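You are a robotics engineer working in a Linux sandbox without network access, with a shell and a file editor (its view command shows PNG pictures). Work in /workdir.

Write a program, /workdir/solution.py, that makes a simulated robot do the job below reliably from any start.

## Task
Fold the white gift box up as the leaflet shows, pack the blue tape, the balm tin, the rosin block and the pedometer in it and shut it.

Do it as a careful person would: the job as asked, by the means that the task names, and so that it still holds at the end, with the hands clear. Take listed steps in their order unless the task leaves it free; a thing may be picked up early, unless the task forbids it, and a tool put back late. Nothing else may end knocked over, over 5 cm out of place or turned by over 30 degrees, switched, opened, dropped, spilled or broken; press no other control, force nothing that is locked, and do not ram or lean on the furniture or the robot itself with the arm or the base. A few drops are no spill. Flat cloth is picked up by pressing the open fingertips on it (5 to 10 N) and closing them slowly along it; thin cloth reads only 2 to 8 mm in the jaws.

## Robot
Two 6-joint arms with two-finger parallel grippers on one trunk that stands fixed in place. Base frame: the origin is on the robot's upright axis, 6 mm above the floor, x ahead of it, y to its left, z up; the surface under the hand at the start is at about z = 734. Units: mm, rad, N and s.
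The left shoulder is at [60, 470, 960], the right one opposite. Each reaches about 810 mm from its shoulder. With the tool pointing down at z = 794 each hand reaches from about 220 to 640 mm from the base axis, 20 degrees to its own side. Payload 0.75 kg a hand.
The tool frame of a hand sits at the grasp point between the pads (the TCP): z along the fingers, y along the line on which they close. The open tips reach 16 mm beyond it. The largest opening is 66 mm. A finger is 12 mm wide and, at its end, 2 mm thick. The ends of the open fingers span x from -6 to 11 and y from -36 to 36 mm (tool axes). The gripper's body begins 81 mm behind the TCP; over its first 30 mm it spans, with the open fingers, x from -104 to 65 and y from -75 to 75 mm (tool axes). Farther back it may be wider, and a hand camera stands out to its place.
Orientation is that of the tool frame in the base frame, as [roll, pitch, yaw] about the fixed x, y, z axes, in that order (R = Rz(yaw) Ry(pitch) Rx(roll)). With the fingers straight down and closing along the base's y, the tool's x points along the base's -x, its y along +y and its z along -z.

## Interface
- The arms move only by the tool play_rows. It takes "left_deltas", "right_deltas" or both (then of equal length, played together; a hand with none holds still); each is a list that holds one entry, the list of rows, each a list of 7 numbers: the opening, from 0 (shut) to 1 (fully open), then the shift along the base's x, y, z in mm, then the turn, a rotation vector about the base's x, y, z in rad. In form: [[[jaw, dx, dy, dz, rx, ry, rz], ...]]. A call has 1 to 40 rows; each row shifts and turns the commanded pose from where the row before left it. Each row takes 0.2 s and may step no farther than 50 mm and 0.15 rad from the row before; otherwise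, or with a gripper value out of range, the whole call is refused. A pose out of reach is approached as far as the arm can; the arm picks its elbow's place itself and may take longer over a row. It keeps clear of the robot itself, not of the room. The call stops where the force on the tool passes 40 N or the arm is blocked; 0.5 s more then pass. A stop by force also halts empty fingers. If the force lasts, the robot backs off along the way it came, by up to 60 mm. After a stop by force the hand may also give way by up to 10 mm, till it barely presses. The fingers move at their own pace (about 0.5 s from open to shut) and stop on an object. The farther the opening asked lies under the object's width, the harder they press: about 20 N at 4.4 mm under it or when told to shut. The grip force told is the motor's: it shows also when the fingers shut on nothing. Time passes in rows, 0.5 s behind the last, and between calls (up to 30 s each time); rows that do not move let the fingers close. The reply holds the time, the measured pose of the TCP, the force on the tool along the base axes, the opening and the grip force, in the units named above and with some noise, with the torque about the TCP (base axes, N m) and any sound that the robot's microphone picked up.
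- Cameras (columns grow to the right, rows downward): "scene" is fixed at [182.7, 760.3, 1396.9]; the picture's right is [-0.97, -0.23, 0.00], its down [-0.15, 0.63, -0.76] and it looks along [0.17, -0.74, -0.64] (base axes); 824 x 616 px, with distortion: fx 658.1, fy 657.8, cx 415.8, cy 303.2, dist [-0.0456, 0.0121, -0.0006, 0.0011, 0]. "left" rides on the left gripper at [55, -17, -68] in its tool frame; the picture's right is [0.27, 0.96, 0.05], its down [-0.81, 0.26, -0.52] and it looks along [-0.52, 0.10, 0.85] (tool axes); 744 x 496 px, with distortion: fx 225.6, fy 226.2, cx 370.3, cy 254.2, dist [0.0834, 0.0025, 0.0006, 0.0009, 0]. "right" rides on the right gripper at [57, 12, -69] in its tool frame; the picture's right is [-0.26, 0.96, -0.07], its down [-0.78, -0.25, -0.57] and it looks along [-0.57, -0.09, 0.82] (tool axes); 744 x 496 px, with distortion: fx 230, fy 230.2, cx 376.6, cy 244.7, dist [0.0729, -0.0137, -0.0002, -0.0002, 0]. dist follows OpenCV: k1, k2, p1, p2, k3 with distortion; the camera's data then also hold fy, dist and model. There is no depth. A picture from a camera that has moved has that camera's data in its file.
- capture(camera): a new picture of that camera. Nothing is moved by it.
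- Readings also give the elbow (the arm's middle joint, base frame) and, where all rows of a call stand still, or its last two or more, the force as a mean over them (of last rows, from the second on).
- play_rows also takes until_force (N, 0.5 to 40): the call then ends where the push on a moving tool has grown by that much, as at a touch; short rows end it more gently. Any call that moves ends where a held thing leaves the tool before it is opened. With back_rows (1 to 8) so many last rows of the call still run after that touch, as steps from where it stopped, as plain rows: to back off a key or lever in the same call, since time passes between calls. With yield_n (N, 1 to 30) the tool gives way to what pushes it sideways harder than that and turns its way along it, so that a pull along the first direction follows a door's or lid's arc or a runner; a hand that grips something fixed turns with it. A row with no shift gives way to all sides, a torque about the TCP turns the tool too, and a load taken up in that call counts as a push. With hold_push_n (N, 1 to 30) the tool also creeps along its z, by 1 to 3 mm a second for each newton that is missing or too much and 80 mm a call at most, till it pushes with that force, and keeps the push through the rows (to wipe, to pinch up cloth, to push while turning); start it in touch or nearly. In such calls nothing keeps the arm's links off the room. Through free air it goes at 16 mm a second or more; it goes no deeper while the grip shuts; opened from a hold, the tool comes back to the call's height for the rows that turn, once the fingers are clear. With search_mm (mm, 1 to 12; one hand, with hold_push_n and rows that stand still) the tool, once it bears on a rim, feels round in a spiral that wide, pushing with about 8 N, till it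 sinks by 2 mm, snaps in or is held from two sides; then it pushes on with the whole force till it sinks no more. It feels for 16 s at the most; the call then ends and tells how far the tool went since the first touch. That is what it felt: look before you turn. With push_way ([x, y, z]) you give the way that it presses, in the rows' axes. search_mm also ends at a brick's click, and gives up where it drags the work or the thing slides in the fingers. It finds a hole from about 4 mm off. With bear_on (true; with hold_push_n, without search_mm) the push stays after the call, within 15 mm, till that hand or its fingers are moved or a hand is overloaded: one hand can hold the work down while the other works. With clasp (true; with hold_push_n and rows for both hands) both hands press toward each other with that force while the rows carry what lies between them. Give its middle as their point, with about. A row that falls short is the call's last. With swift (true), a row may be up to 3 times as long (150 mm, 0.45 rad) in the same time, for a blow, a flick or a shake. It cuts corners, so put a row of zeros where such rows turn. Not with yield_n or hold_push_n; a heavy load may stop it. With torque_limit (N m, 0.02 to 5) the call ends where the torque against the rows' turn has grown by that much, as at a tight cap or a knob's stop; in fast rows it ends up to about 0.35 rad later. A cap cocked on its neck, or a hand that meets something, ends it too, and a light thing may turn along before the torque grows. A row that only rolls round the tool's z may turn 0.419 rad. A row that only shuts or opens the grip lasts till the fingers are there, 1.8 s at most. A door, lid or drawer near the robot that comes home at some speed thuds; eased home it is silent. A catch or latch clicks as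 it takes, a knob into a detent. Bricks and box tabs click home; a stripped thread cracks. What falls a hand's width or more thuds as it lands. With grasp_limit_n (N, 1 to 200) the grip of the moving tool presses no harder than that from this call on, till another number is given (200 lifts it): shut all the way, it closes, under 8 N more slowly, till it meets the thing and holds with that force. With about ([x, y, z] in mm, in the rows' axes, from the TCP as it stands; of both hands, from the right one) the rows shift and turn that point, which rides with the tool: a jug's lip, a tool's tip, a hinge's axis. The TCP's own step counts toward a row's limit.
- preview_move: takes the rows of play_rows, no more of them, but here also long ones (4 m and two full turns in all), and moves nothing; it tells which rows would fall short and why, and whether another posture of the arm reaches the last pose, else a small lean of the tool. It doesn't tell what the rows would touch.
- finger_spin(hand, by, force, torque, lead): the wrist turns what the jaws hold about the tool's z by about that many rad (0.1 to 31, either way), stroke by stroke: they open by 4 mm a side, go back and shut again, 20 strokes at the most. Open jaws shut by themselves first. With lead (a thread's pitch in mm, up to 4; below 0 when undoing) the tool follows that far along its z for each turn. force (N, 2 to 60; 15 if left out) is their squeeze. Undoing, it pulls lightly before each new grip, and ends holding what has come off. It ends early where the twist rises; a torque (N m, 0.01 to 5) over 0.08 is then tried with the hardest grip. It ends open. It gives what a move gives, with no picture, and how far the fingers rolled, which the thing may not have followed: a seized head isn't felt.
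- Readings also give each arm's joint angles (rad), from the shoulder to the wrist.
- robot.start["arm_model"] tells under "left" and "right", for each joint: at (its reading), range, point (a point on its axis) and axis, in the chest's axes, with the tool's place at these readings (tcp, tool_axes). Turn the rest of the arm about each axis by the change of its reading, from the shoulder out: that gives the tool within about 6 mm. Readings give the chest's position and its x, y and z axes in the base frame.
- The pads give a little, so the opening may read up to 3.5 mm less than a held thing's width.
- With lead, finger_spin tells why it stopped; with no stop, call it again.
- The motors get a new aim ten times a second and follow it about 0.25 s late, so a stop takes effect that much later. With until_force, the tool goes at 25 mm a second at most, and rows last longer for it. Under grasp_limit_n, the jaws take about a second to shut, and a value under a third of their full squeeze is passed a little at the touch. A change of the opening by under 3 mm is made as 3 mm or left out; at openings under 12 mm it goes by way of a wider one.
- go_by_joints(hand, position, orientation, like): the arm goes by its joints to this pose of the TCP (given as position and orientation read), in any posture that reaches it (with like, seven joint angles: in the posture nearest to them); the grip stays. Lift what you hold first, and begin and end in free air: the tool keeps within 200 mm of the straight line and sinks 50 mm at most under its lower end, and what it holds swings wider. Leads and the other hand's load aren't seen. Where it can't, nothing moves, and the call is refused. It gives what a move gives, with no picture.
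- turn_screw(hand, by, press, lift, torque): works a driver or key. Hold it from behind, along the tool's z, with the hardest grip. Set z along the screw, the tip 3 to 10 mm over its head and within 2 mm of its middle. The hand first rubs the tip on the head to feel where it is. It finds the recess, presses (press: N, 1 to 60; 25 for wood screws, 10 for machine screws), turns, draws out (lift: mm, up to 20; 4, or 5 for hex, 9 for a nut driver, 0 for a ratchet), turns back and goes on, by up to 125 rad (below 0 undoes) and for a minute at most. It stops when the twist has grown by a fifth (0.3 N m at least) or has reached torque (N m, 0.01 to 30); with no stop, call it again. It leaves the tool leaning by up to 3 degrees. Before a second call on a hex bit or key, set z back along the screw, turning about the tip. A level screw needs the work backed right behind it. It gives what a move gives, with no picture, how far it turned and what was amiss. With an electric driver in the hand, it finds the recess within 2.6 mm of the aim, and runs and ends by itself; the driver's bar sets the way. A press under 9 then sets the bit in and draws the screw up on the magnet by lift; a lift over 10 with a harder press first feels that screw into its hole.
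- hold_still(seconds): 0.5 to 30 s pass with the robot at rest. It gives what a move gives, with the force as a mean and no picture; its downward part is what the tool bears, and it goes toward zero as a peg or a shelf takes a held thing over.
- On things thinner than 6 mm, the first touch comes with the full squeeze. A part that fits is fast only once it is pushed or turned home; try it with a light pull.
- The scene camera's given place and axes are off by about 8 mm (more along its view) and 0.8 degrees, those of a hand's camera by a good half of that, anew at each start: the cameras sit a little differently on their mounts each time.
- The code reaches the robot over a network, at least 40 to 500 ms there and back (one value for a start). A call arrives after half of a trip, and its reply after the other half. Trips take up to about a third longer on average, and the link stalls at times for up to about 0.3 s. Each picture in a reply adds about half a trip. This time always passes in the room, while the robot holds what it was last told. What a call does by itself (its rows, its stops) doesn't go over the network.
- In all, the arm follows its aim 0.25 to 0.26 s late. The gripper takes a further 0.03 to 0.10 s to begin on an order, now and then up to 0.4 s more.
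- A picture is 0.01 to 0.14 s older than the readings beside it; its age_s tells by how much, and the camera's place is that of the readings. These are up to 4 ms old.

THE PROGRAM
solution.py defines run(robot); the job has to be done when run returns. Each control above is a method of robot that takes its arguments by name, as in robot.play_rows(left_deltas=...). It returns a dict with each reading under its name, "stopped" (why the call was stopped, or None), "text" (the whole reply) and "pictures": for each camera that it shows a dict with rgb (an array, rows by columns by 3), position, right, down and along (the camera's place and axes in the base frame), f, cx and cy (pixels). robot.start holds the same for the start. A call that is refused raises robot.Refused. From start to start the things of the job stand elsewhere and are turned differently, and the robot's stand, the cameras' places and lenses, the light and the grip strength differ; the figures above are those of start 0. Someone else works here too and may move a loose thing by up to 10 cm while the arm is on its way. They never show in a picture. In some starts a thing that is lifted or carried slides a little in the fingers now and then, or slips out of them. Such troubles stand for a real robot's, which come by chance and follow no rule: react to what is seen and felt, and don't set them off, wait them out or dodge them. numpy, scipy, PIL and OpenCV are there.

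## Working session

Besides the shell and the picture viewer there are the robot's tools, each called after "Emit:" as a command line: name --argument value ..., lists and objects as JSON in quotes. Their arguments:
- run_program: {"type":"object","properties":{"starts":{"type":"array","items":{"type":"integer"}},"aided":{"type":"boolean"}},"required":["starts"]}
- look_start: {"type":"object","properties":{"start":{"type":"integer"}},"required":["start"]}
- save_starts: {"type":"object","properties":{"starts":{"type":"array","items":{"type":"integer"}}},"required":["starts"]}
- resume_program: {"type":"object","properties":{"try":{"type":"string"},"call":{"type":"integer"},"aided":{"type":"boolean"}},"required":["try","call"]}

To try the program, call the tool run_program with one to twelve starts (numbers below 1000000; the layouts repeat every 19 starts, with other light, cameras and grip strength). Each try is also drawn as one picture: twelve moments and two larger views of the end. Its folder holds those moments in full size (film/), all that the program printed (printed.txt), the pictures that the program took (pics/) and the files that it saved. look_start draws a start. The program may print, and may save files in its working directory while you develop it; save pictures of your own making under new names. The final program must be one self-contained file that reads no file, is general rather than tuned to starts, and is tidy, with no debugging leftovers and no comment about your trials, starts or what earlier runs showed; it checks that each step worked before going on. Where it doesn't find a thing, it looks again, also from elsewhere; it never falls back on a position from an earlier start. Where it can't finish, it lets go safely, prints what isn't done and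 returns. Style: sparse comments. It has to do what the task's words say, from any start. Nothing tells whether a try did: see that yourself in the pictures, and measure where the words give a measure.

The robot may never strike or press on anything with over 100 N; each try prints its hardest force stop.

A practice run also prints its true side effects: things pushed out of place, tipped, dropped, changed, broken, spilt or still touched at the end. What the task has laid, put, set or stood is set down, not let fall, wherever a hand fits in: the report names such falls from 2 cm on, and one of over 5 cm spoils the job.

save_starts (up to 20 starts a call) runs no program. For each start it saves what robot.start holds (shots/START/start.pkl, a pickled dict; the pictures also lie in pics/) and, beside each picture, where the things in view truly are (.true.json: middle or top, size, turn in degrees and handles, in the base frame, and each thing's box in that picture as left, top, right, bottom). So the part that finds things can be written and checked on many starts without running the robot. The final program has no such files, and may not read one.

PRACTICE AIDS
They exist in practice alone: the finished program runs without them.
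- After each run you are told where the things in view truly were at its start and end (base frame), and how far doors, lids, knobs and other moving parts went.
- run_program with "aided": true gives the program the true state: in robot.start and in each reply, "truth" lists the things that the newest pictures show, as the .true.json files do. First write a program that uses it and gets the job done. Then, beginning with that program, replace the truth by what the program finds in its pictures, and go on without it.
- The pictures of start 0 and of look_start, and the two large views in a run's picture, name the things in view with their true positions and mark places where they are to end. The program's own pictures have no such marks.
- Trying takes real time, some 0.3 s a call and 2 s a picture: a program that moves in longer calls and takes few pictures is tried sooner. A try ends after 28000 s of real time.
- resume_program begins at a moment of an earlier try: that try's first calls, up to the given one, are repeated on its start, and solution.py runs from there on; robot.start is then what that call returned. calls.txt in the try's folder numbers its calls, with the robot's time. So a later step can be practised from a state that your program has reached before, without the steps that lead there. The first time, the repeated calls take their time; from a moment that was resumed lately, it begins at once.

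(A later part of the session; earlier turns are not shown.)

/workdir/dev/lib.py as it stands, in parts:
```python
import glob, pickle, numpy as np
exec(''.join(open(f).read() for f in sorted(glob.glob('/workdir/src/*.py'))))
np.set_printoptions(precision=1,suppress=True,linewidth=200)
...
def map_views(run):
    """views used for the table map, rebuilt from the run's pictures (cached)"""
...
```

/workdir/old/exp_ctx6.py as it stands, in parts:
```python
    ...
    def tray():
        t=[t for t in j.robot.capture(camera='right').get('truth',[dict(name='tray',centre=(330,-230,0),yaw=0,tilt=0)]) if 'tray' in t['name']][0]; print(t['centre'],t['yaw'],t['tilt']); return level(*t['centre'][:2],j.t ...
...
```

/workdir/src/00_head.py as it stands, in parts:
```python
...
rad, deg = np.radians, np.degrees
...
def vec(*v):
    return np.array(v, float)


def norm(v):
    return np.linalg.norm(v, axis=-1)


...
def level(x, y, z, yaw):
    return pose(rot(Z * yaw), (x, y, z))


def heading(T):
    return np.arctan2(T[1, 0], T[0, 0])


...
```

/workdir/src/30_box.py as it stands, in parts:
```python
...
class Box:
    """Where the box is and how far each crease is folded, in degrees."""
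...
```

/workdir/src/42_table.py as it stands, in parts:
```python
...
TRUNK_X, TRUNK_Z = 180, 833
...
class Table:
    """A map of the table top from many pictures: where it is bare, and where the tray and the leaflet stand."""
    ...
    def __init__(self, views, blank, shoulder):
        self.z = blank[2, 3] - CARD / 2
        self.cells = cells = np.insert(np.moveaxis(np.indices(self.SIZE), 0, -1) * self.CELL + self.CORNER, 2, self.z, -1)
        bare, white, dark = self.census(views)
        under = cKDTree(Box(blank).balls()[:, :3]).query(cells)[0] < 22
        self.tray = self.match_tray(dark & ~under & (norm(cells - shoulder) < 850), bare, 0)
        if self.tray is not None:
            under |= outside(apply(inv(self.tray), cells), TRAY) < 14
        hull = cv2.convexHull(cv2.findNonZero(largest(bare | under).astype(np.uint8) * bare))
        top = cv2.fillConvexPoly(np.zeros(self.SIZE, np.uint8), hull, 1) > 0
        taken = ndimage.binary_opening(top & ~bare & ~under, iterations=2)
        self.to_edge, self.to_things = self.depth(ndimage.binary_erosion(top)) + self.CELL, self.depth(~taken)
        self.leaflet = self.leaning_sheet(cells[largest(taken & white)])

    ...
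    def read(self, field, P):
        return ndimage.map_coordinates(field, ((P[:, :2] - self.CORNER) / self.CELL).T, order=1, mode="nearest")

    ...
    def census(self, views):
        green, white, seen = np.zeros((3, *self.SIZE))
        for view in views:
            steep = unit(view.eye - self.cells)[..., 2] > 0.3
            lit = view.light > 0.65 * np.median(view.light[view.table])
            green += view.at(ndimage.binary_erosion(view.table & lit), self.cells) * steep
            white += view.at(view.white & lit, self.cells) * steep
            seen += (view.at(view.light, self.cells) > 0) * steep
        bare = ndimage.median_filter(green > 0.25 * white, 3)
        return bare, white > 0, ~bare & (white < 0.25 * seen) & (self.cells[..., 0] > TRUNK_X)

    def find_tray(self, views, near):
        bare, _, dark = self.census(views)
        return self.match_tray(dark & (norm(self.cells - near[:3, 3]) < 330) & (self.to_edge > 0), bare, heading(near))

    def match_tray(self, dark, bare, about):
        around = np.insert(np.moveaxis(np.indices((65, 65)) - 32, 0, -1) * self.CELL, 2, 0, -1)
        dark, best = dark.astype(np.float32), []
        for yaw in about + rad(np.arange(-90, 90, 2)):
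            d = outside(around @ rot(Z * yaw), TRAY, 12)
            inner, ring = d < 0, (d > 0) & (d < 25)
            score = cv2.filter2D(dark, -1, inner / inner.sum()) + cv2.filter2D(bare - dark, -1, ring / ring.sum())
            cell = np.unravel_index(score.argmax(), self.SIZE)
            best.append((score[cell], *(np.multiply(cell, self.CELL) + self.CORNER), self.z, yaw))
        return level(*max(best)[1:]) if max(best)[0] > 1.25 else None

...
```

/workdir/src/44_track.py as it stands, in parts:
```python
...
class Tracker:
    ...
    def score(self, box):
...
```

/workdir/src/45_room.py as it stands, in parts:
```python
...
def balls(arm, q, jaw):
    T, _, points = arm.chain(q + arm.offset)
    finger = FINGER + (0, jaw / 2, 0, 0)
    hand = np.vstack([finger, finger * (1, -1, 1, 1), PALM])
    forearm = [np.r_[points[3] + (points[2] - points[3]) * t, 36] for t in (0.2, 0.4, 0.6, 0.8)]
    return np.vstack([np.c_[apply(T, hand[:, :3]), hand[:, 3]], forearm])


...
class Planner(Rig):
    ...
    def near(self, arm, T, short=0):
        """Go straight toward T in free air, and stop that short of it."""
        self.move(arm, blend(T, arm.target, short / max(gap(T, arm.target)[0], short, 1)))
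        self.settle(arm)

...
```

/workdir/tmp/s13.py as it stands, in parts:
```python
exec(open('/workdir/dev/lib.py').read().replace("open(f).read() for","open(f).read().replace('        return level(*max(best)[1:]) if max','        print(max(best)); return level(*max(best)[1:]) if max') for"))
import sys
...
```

View /workdir/tmp/b.png

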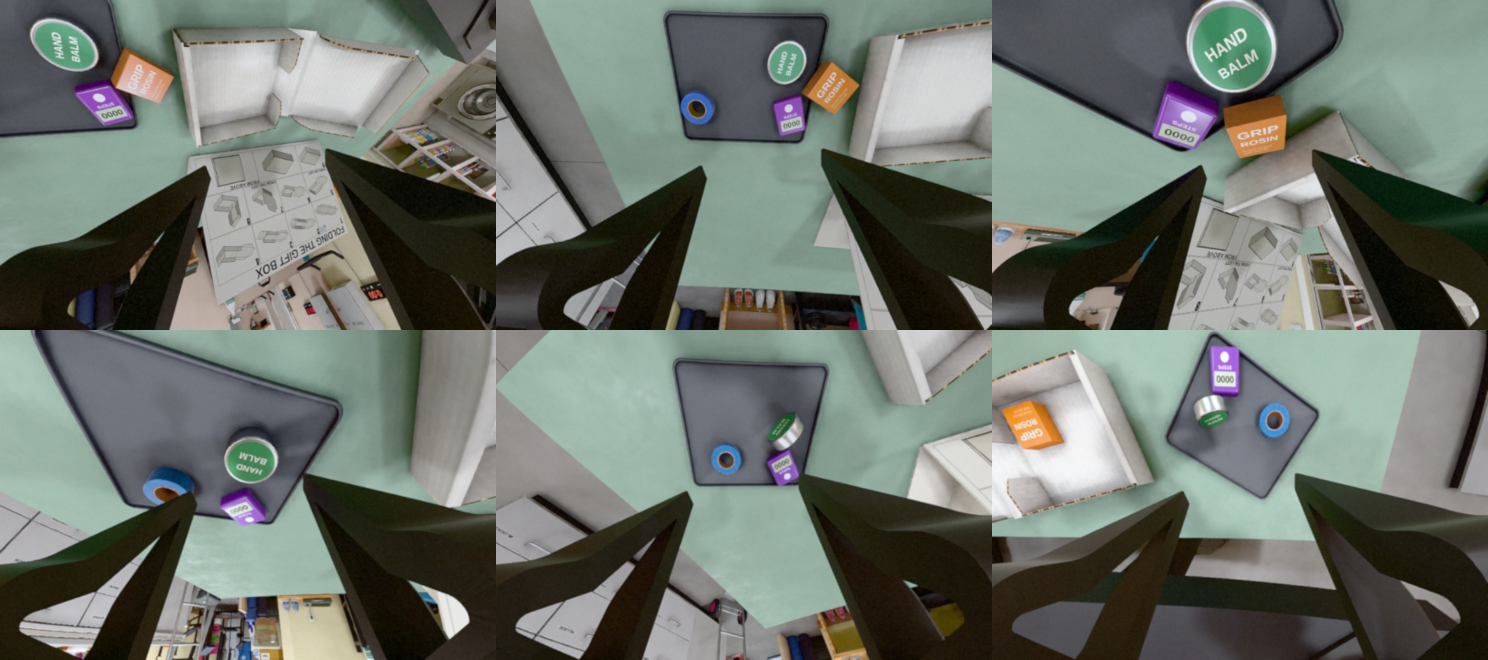

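View /workdir/tmp/a.png

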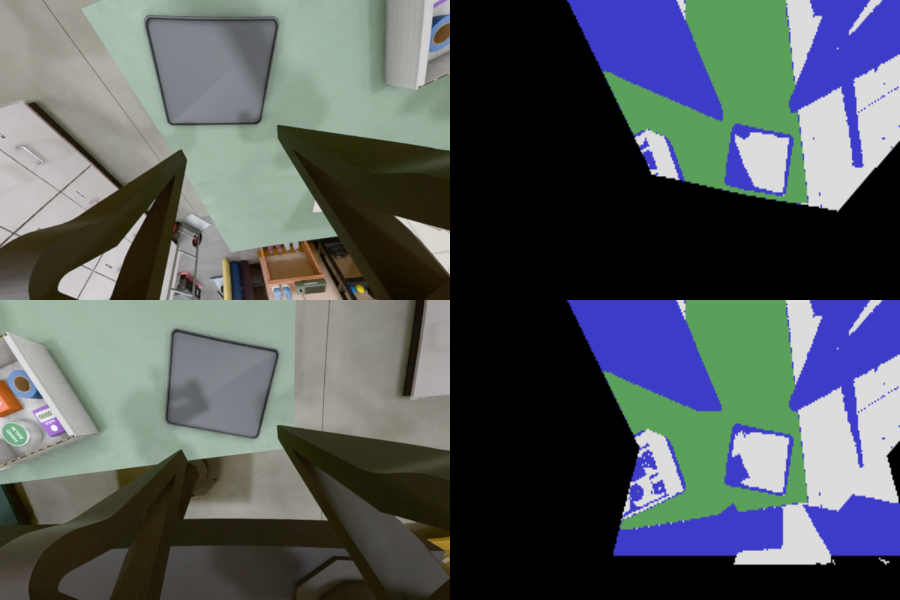

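```bash
cd /workdir && dev/p <<'E'
sub('src/42_table.py','''        bare, white, dark = self.census(views)
''','''        bare, white, covered = self.census(views)
''',
'self.match_tray(dark & ~under & (norm(cells - shoulder) < 850), bare, 0)','self.match_tray(covered & ~under, bare, norm(cells - shoulder) < 750, 0)',
'return bare, white > 0, ~bare & (white < 0.25 * seen) & (self.cells[..., 0] > TRUNK_X)','return bare, white > 0, ~bare & (seen > 0) & (self.cells[..., 0] > TRUNK_X)',
'''        bare, _, dark = self.census(views)
        return self.match_tray(dark & (norm(self.cells - near[:3, 3]) < 330) & (self.to_edge > 0), bare, heading(near))''',
'''        bare, _, covered = self.census(views)
        return self.match_tray(covered & (self.to_edge > 0), bare, norm(self.cells - near[:3, 3]) < 140, heading(near))''',
'def match_tray(self, dark, bare, about):\n','def match_tray(self, covered, bare, allowed, about):\n        """Where a covered patch of the tray\'s size has bare table around it."""\n',
'dark, best = dark.astype(np.float32), []','covered, best = covered.astype(np.float32), []',
'score = cv2.filter2D(dark, -1, inner / inner.sum()) + cv2.filter2D(bare - dark, -1, ring / ring.sum())','score = cv2.filter2D(covered, -1, inner / inner.sum()) + cv2.filter2D(bare - covered, -1, ring / ring.sum())',
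'np.unravel_index(score.argmax()','np.unravel_index((score * allowed).argmax()')
E
cat > tmp/s12.py <<'E'
exec(open('/workdir/dev/lib.py').read().replace("open(f).read() for","open(f).read().replace('        return level(*max(best)[1:]) if max','        print(\"%.2f %d %d\"%max(best)[:3],int(deg(max(best)[4])),end=\" \"); return level(*max(best)[1:]) if max') for"))
import sys
for run in sys.argv[1:]:
    B,vs=map_views(run); t=Table(vs,B,vec(60,-470,960)); bare,white,dark=t.census(vs)
    under = cKDTree(Box(B).balls()[:, :3]).query(t.cells)[0] < 22
    if t.tray is not None: t.match_tray(dark&~under,bare,(norm(t.cells-vec(60,-470,960))<750)&(norm(t.cells-t.tray[:3,3])>150),0)
    print(run[-2:],int(run[-2:])%19)
E
python3 tmp/s12.py $(cd runs; ls -d 070_* 068_*) > tmp/o1 & python3 tmp/s12.py $(cd runs; ls -d 072_*) > tmp/o2; wait; cat tmp/o1 tmp/o2 | awk '{print $NF,$(NF-1),$1,$2,$3,$4,"|",$5}' | sort -n | paste - - -;  python3 tmp/s13.py 072_start53 819 821; python3 tmp/s13.py 070_start34 879 881
```

```text
0 19 1.51 305 -255 -90 | 1.04	1 20 1.48 275 -335 -48 | 1.15	1 39 1.46 275 -335 -48 | 1.15
2 21 1.65 435 -235 -24 | 1.00	2 40 1.76 435 -230 -24 | 1.00	3 22 1.79 410 -240 -24 | 1.00
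3 22 1.79 410 -240 -24 | 1.00	3 41 1.72 410 -240 -22 | 1.00	4 23 1.62 365 -250 84 | 1.01
4 42 1.69 360 -250 84 | 1.00	5 24 1.84 405 -40 40 | 1.00	5 24 1.84 405 -40 40 | 1.00
6 25 1.44 345 -255 76 | 1.00	6 25 1.45 345 -255 76 | 1.00	6 44 1.43 345 -255 76 | 1.18
7 26 1.42 400 -330 -38 | 0.94	8 27 1.68 425 -225 12 | 1.00	8 46 1.58 425 -230 12 | 1.00
9 28 1.78 515 -165 20 | 1.00	10 29 1.39 440 -130 -50 | 1.00	10 48 1.76 350 -130 40 | 1.00
11 30 1.78 410 -260 -34 | 1.00	11 49 1.49 405 -255 -32 | 1.01	12 31 1.82 420 -155 -59 | 1.00
12 50 1.84 420 -155 -59 | 1.00	13 32 1.66 470 -270 -8 | 1.00	13 32 1.67 470 -270 -8 | 1.00
14 33 1.87 405 -230 0 | 1.00	14 33 1.87 405 -230 0 | 1.00	15 34 1.79 475 -100 -12 | 1.00
15 53 1.83 475 -100 -10 | 1.00	16 35 1.68 370 -355 -76 | 1.37	16 54 1.67 370 -350 -76 | 1.42
17 36 1.83 510 -225 0 | 1.00	18 37 1.73 505 -225 -28 | 1.00	18 56 1.74 505 -225 -28 | 1.00
(np.float32(1.6532663), np.float64(455.0), np.float64(-235.0), np.float64(741.8511713903315), np.float64(-0.17453292519943295))
(np.float32(1.745), np.float64(455.0), np.float64(-235.0), np.float64(741.8511713903315), np.float64(-0.20943951023931953))
(np.float32(1.51104), np.float64(445.0), np.float64(-240.0), np.float64(739.6352943392727), np.float64(-0.17453292519943295))
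(np.float32(1.7277973), np.float64(440.0), np.float64(-245.0), np.float64(739.6352943392727), np.float64(-0.13962634015954636))
```

```bash
cd /workdir && wc -l src/*.py && ls runs | tail -30
```

```text
  102 src/00_head.py
  261 src/10_arm.py
  123 src/20_view.py
  114 src/30_box.py
   74 src/40_survey.py
   98 src/42_table.py
   51 src/43_goods.py
  123 src/44_track.py
  173 src/45_room.py
  201 src/50_eyes.py
  366 src/60_folds.py
  265 src/70_job.py
   14 src/80_run.py
 1965 total
068_start31
068_start32
068_start33
068_start35
068_start37
070_start19
070_start21
070_start22
070_start23
070_start24
070_start25
070_start26
070_start28
070_start32
070_start33
070_start34
070_start36
071_start34
072_start39
072_start40
072_start41
072_start42
072_start44
072_start46
072_start48
072_start49
072_start50
072_start53
072_start54
072_start56
```

```bash
cd /workdir && cat src/70_job.py src/80_run.py
```

```text
# ---------------------------------------------------------------- the job

# A fold is done once its panel stands at the least angle; after tells what angles the stroke usually leaves.
Fold = namedtuple("Fold", "stroke hand panel least after play", defaults=[Folder.stroke])

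FRONT = [Fold(Folder.start_side, "left", "left side", 6, {"left side": 13}),
         Fold(Folder.start_side, "right", "right side", 6, {"right side": 10, "left side": 20}),
         Fold(Folder.fold_side, "right", "left side", 68, {"left side": 87, "left front ear": -18, "left back ear": -18}),
         Fold(Folder.fold_side, "left", "right side", 68, {"right side": 87, "right front ear": -12, "right back ear": -12}),
         Fold(Folder.fold_ear, "right", "left front ear", 76, {"left front ear": 86}),
         Fold(Folder.fold_ear, "right", "right front ear", 76, {"right front ear": 86}),
         Fold(Folder.straighten_side, "right", "left side", 84, {"left side": 87}),
         Fold(Folder.straighten_side, "left", "right side", 84, {"right side": 87}),
         Fold(Folder.start_front, "left", "front", 14, {"front": 22}),
         Fold(Folder.roll_front, "right", "inner", 80, {"front": 90, "top": 82, "inner": 97})]
BACK = [Fold(Folder.fold_ear, "left", "left back ear", 76, {"left back ear": 87}),
        Fold(Folder.fold_ear, "left", "right back ear", 76, {"right back ear": 87}),
        Fold(Folder.raise_lid, "left", "back", 30, {"back": 42, "lid": 12}, Folder.tip_and_lift)]
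LID = [Fold(Folder.bend, "left", "right wing", 84, {"right wing": 89}),
       Fold(Folder.bend, "left", "left wing", 84, {"left wing": 89, "flap": -18}),
       Fold(Folder.bend, "left", "flap", 62, {"flap": 70, "back": 24})]
SPOTS = (35, 35), (-35, 35), (35, -33), (-35, -33)


class Job(Folder):
    STAGES = {"find_blank": "finding the box", "map_table": "finding the tray", "make_room": "laying the box out",
              "recalibrate": "measuring the box", "fold_front": "folding the sides and the front",
              "fold_back": "folding the back", "fold_lid": "folding the wings and the flap",
              "pack": "packing the goods", "return_tray": "putting the tray back", "shut": "shutting the lid"}

    def crowding(self, P, trays):
        """The cost of having the box's low points P close to other things."""
        rooms = [self.table.read(self.table.to_things, P)] + [outside(apply(inv(T), P), TRAY) for T in trays]
        return 3 * sum(tight(room.min(), 25) for room in rooms)

    def choices(self, fold):
        return fold.stroke(self, getattr(self, fold.hand), fold.panel)

    def burdens(self, folds, trays, more=()):
        """What makes it hard to do the folds, and more strokes, where the box is."""
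        now, P = self.box, self.box.balls()[:, :3]
        yield self.crowding(P[P[:, 2] < self.ground + 20], trays) + 3 * tight(P[:, 0].min() - TRUNK_X, 25)
        yield 3 * tight(self.table.read(self.table.to_edge, now.place[None, :3, 3])[0] - 94, 25)
        for fold in folds:
            if self.box.angles[fold.panel] < fold.least:
                yield self.weigh(*self.choices(fold))[1]
                self.box = self.box.folded(**fold.after)
        for stroke in more:
            yield self.weigh(*stroke())[1]

    def station(self, wish, *work):
        """The place near the wished one with the least burden for the work, and its cost."""
        now, tried = self.box, set()
        best, least = np.zeros(3), np.inf
        straight, slanted = np.array([0 * X, X, Y, Z, -X, -Y, -Z]), np.array([*product((0, 1, -1), repeat=3)])
        for steps, enough in ((3 * straight, 0.9), (straight, 0.9), (slanted * (1, 4, 1), 3 + len(work[0]) / 5)):
            while least > enough and (fresh := [offset for offset in best + steps if tuple(offset) not in tried]):
                offset = fresh[0]
                tried.add(tuple(offset))
                self.box = Box(shift(*offset[:2] * 10, 0) @ wish @ pose(rot(Z * offset[2] * 0.05)), now.angles)
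                if (cost := sum_below(self.burdens(*work), least) + (norm(offset) / 7) ** 2) < least:
                    best, least, place = offset, cost, self.box.place
        self.box = now
        return place, least

    def wish(self, x, y, yaw):
        return level(x, y, self.box.place[2, 3], rad(yaw))

    def bring_box(self, goal, within):
        for _ in range(4):
            mm, angle = gap(self.box.place, goal)
            if max(mm, 200 * angle) < within:
                return
            with self.trial():
                (self.carry if self.box.angles["inner"] > 70 else self.drag)(goal)
            self.observe(("back", "lid") if self.box.angles["back"] > 5 else ())

    def make_ready(self, folds, more=()):
        """Bring the box back where it has strayed far, and shift it where the next stroke would be cramped."""
        self.bring_box(self.site, 45)
        for _ in range(3):
            now = self.box
            burden, self.box = sum(self.burdens(folds, [self.tray], more)), now
            if burden < 2:
                return
            site, least = self.station(now.place, folds, [self.tray], more)
            if least > burden - 1:
                return
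            self.site = site
            self.bring_box(site, 8)

    def move_tray(self, goal):
        def crowded(grip, *_):
            return tight(min(good.distance(grip[:3, 3]) for good in loose), 30) if loose else 0

        loose = [good for good in self.goods if not good.packed]
        for tries in range(4):
            self.find_tray()
            mm, angle = gap(self.tray, goal)
            if max(mm, 100 * angle) < 15 + 6 * tries:
                return
            if loose:
                self.find_goods(loose, self.tray)
            P, along, _ = rim(TRAY - 2, 12, TRAY_FLOOR + 0.5, 30)
            grips = [self.tray @ tool(p, deg(np.arctan2(a[1], a[0]))) for p, a in zip(P, along)]
            grips.sort(key=lambda T: abs(np.cross(T[:3, 3] - self.tray[:3, 3], goal[:3, 3] - self.tray[:3, 3])[2]))
            with self.trial():
                option, = self.choose(self.pinches(self.right, grips[:10], goal @ inv(self.tray), 22, cost=crowded))
                self.hover(option)
                self.perform(option)
                self.tray = goal
        raise Failed("the tray would not slide")

    def make_room(self):
        wish = self.wish(382, 90, 8)
        self.site, cost = self.station(wish, FRONT, [self.tray])
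        site, least = self.station(wish, FRONT, [])
        if cost > least + 2.5:
            self.site, card, outline = site, Box(site).balls()[:, :3], rim(TRAY, 12, 0)[0]

            def unfit(T):
                rooms = [self.table.read(field, apply(T, outline)) for field in (self.table.to_edge, self.table.to_things)]
                return (self.crowding(card, [T]) + tight(np.min(rooms), 30)
                        + norm(T[:2, 3] - (400, -250)) / 300)

            self.move_tray(min((shift(x, y, 0) @ self.tray for x in range(-150, 151, 15) for y in range(-360, 0, 15)), key=unfit))
        self.observe()
        self.bring_box(self.site, 20)

    def recalibrate(self):
        self.survey.new_place(self.box.place)
        self.calibrate_arms()

    def fold(self, folds):
        """Do the first fold that is not as it should be, until all are."""
        def due(i):
            missed = any(tries[k] >= max(tries[i], 1) for k in range(i + 1, len(folds)) if folds[k].panel == folds[i].panel)
            return self.box.angles[folds[i].panel] < max(folds[i].least * (1 - 0.025 * tries[i]), 25 * missed)

        names, tries = list(dict.fromkeys(name for fold in folds for name in fold.after)), [0] * len(folds)
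        while True:
            self.observe(names)
            if (i := next(filter(due, range(len(folds))), None)) is None:
                return
            fold, self.attempt = folds[i], tries[i]
            if self.attempt == 4:
                raise Failed(f"the {fold.panel} would not fold")
            tries[i] += 1
            self.make_ready([fold])
            with self.trial():
                fold.play(self, *self.choose(*self.choices(fold)))
                self.box = self.box.folded(**fold.after)

    def fold_front(self):
        self.fold(FRONT)

    def fold_back(self):
        self.site, _ = self.station(self.wish(400, 45, 12), BACK, [self.tray])
        self.bring_box(self.site, 15)
        self.fold(BACK)

    def fold_lid(self):
        self.site, _ = self.station(self.wish(390, 45, 20), LID, [self.tray])
        self.bring_box(self.site, 15)
        self.fold(LID)

    def transfers(self, good, spot):
        """Options that pick a good up and lay it on a spot in the box, with the same lean at both ends."""
        others = [other for other in self.goods if other is not good and not other.packed]

        def jaw(spin):
            return min(OPEN, 16 + (good.width if good.round or spin % 180 else 2 * good.half[1]))

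        def path(spin, lean, turned):
            L = pose(rot(Y * rad(lean)))
            pick = good.place @ tool((0, 0, 7), spin) @ L, jaw(spin)
            lay = self.box.place @ tool((*spot, 7 + CARD / 2), turned) @ L, jaw(spin) - 7
            return [(pick[0] @ shift(0, 0, -70), pick[1]), pick, lay, above(lay, 65)]

        def crowded(spin, *_):
            fingers = apply(good.place @ tool((0, 0, 0), spin), [(0, s * (jaw(spin) / 2 + 4), 0) for s in (-1, 1)])
            return sum(2 * tight(other.distance(fingers).min(), 20) for other in others) + (jaw(spin) - jaw(90)) / 10

        spins = range(0, 360, 20 if good.round else 90)
        return options(self.right, path, spins, (0, -15, 15, -25, 25, -35, 35), (0, 90, 180, 270), cost=crowded, smooth=False),

    def transfer(self, good, option):
        arm = option.arm
        self.hover(option)
        place = good.find(self.look(arm), self.ground + TRAY_FLOOR)
        if place is None or gap(place, good.place)[0] > 12:
            raise Failed(f"the {good.name} has moved")
        good.place[:3, 3] = place[:3, 3]
        _, (A, _), (B, jaw), _ = option.path()
        self.near(arm, A)
        self.grip(arm, 0)
        width = arm.width
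        if not good.width - 7 < width < jaw + 3:
            raise Failed(f"the {good.name} is not in the fingers")
        ways = []
        for t in np.linspace(0, 1, 12):
            p, q = blend(A, B, t)[:3, 3], arm.joints(A) * (1 - t) + arm.joints(B) * t
            height = np.interp(outside(apply(inv(self.box.place), p), 88), (60, 110), (66, 36))
            ways.append(pose(arm.fk(q + arm.offset)[:3, :3], p + Z * height))
        self.move(arm, ways[0])
        self.swing(arm, [arm.joints(T) for T in ways[1:]], 0)
        if abs(arm.width - width) > 6:
            raise Failed(f"the {good.name} has slipped")
        self.near(arm, B, 10)
        self.work(arm, B)
        self.grip(arm, width + 11)
        self.leave(arm, 70)

    def check_packed(self, good):
        self.find_goods([good], self.box.place, self.tray)
        spot = apply(inv(self.box.place), good.place[:3, 3])[:2]
        good.packed = tuple(spot) if outside(spot, 64) < 0 else None

    def free_spot(self):
        taken = [good.packed for good in self.goods if good.packed]
        return max(SPOTS, key=lambda spot: min([55, *(abs(vec(*spot) - other).max() for other in taken)]))

    def pack(self):
        self.find_goods(self.goods, self.tray)
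        for good in self.goods:
            for _ in range(4):
                spot = self.free_spot()
                self.observe(("back", "lid"))
                self.make_ready([], [partial(self.transfers, good, spot)])
                self.find_goods([other for other in self.goods if not other.packed], self.tray, self.box.place)
                with self.trial():
                    self.transfer(good, *self.choose(*self.transfers(good, spot)))
                self.check_packed(good)
                if good.packed:
                    break
            else:
                raise Failed(f"the {good.name} could not be laid in the box")

    def shut(self):
        for tries in range(5):
            self.observe(("back", "lid", "flap"))
            if self.box.angles["back"] + self.box.angles["lid"] > 176:
                return
            if tries == 4:
                raise Failed("the lid would not stay shut")
            if tries:
                self.fold(LID[:2])
            self.make_ready([], [self.closings])
            with self.trial():
                self.close_lid(*self.choose(*self.closings()))
                self.box = self.box.folded(back=88, lid=93, flap=87)

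    def return_tray(self):
        home = self.table.tray
        if self.tray is home:
            return
        self.observe(("back", "lid"))
        wishes = [shift(0, mm, 0) @ self.box.place for mm in range(0, 400, 10)]
        wish = min(wishes, key=lambda T: self.crowding(apply(T, GRIDS["floor"]), [home]))
        self.site, _ = self.station(wish, [], [home], [self.closings])
        self.bring_box(self.site, 10)
        self.move_tray(home)



def run(robot):
    job, todo = Job(robot), dict(Job.STAGES)
    try:
        for stage in Job.STAGES:
            getattr(job, stage)()
            del todo[stage]
    except (Failed, robot.Refused) as trouble:
        job.let_go()
        print(f"Stopped: {trouble}. Not done: {', '.join(todo.values())}.")
    for arm in job.arms:
        with suppress(Failed, robot.Refused):
            job.park(arm)
```

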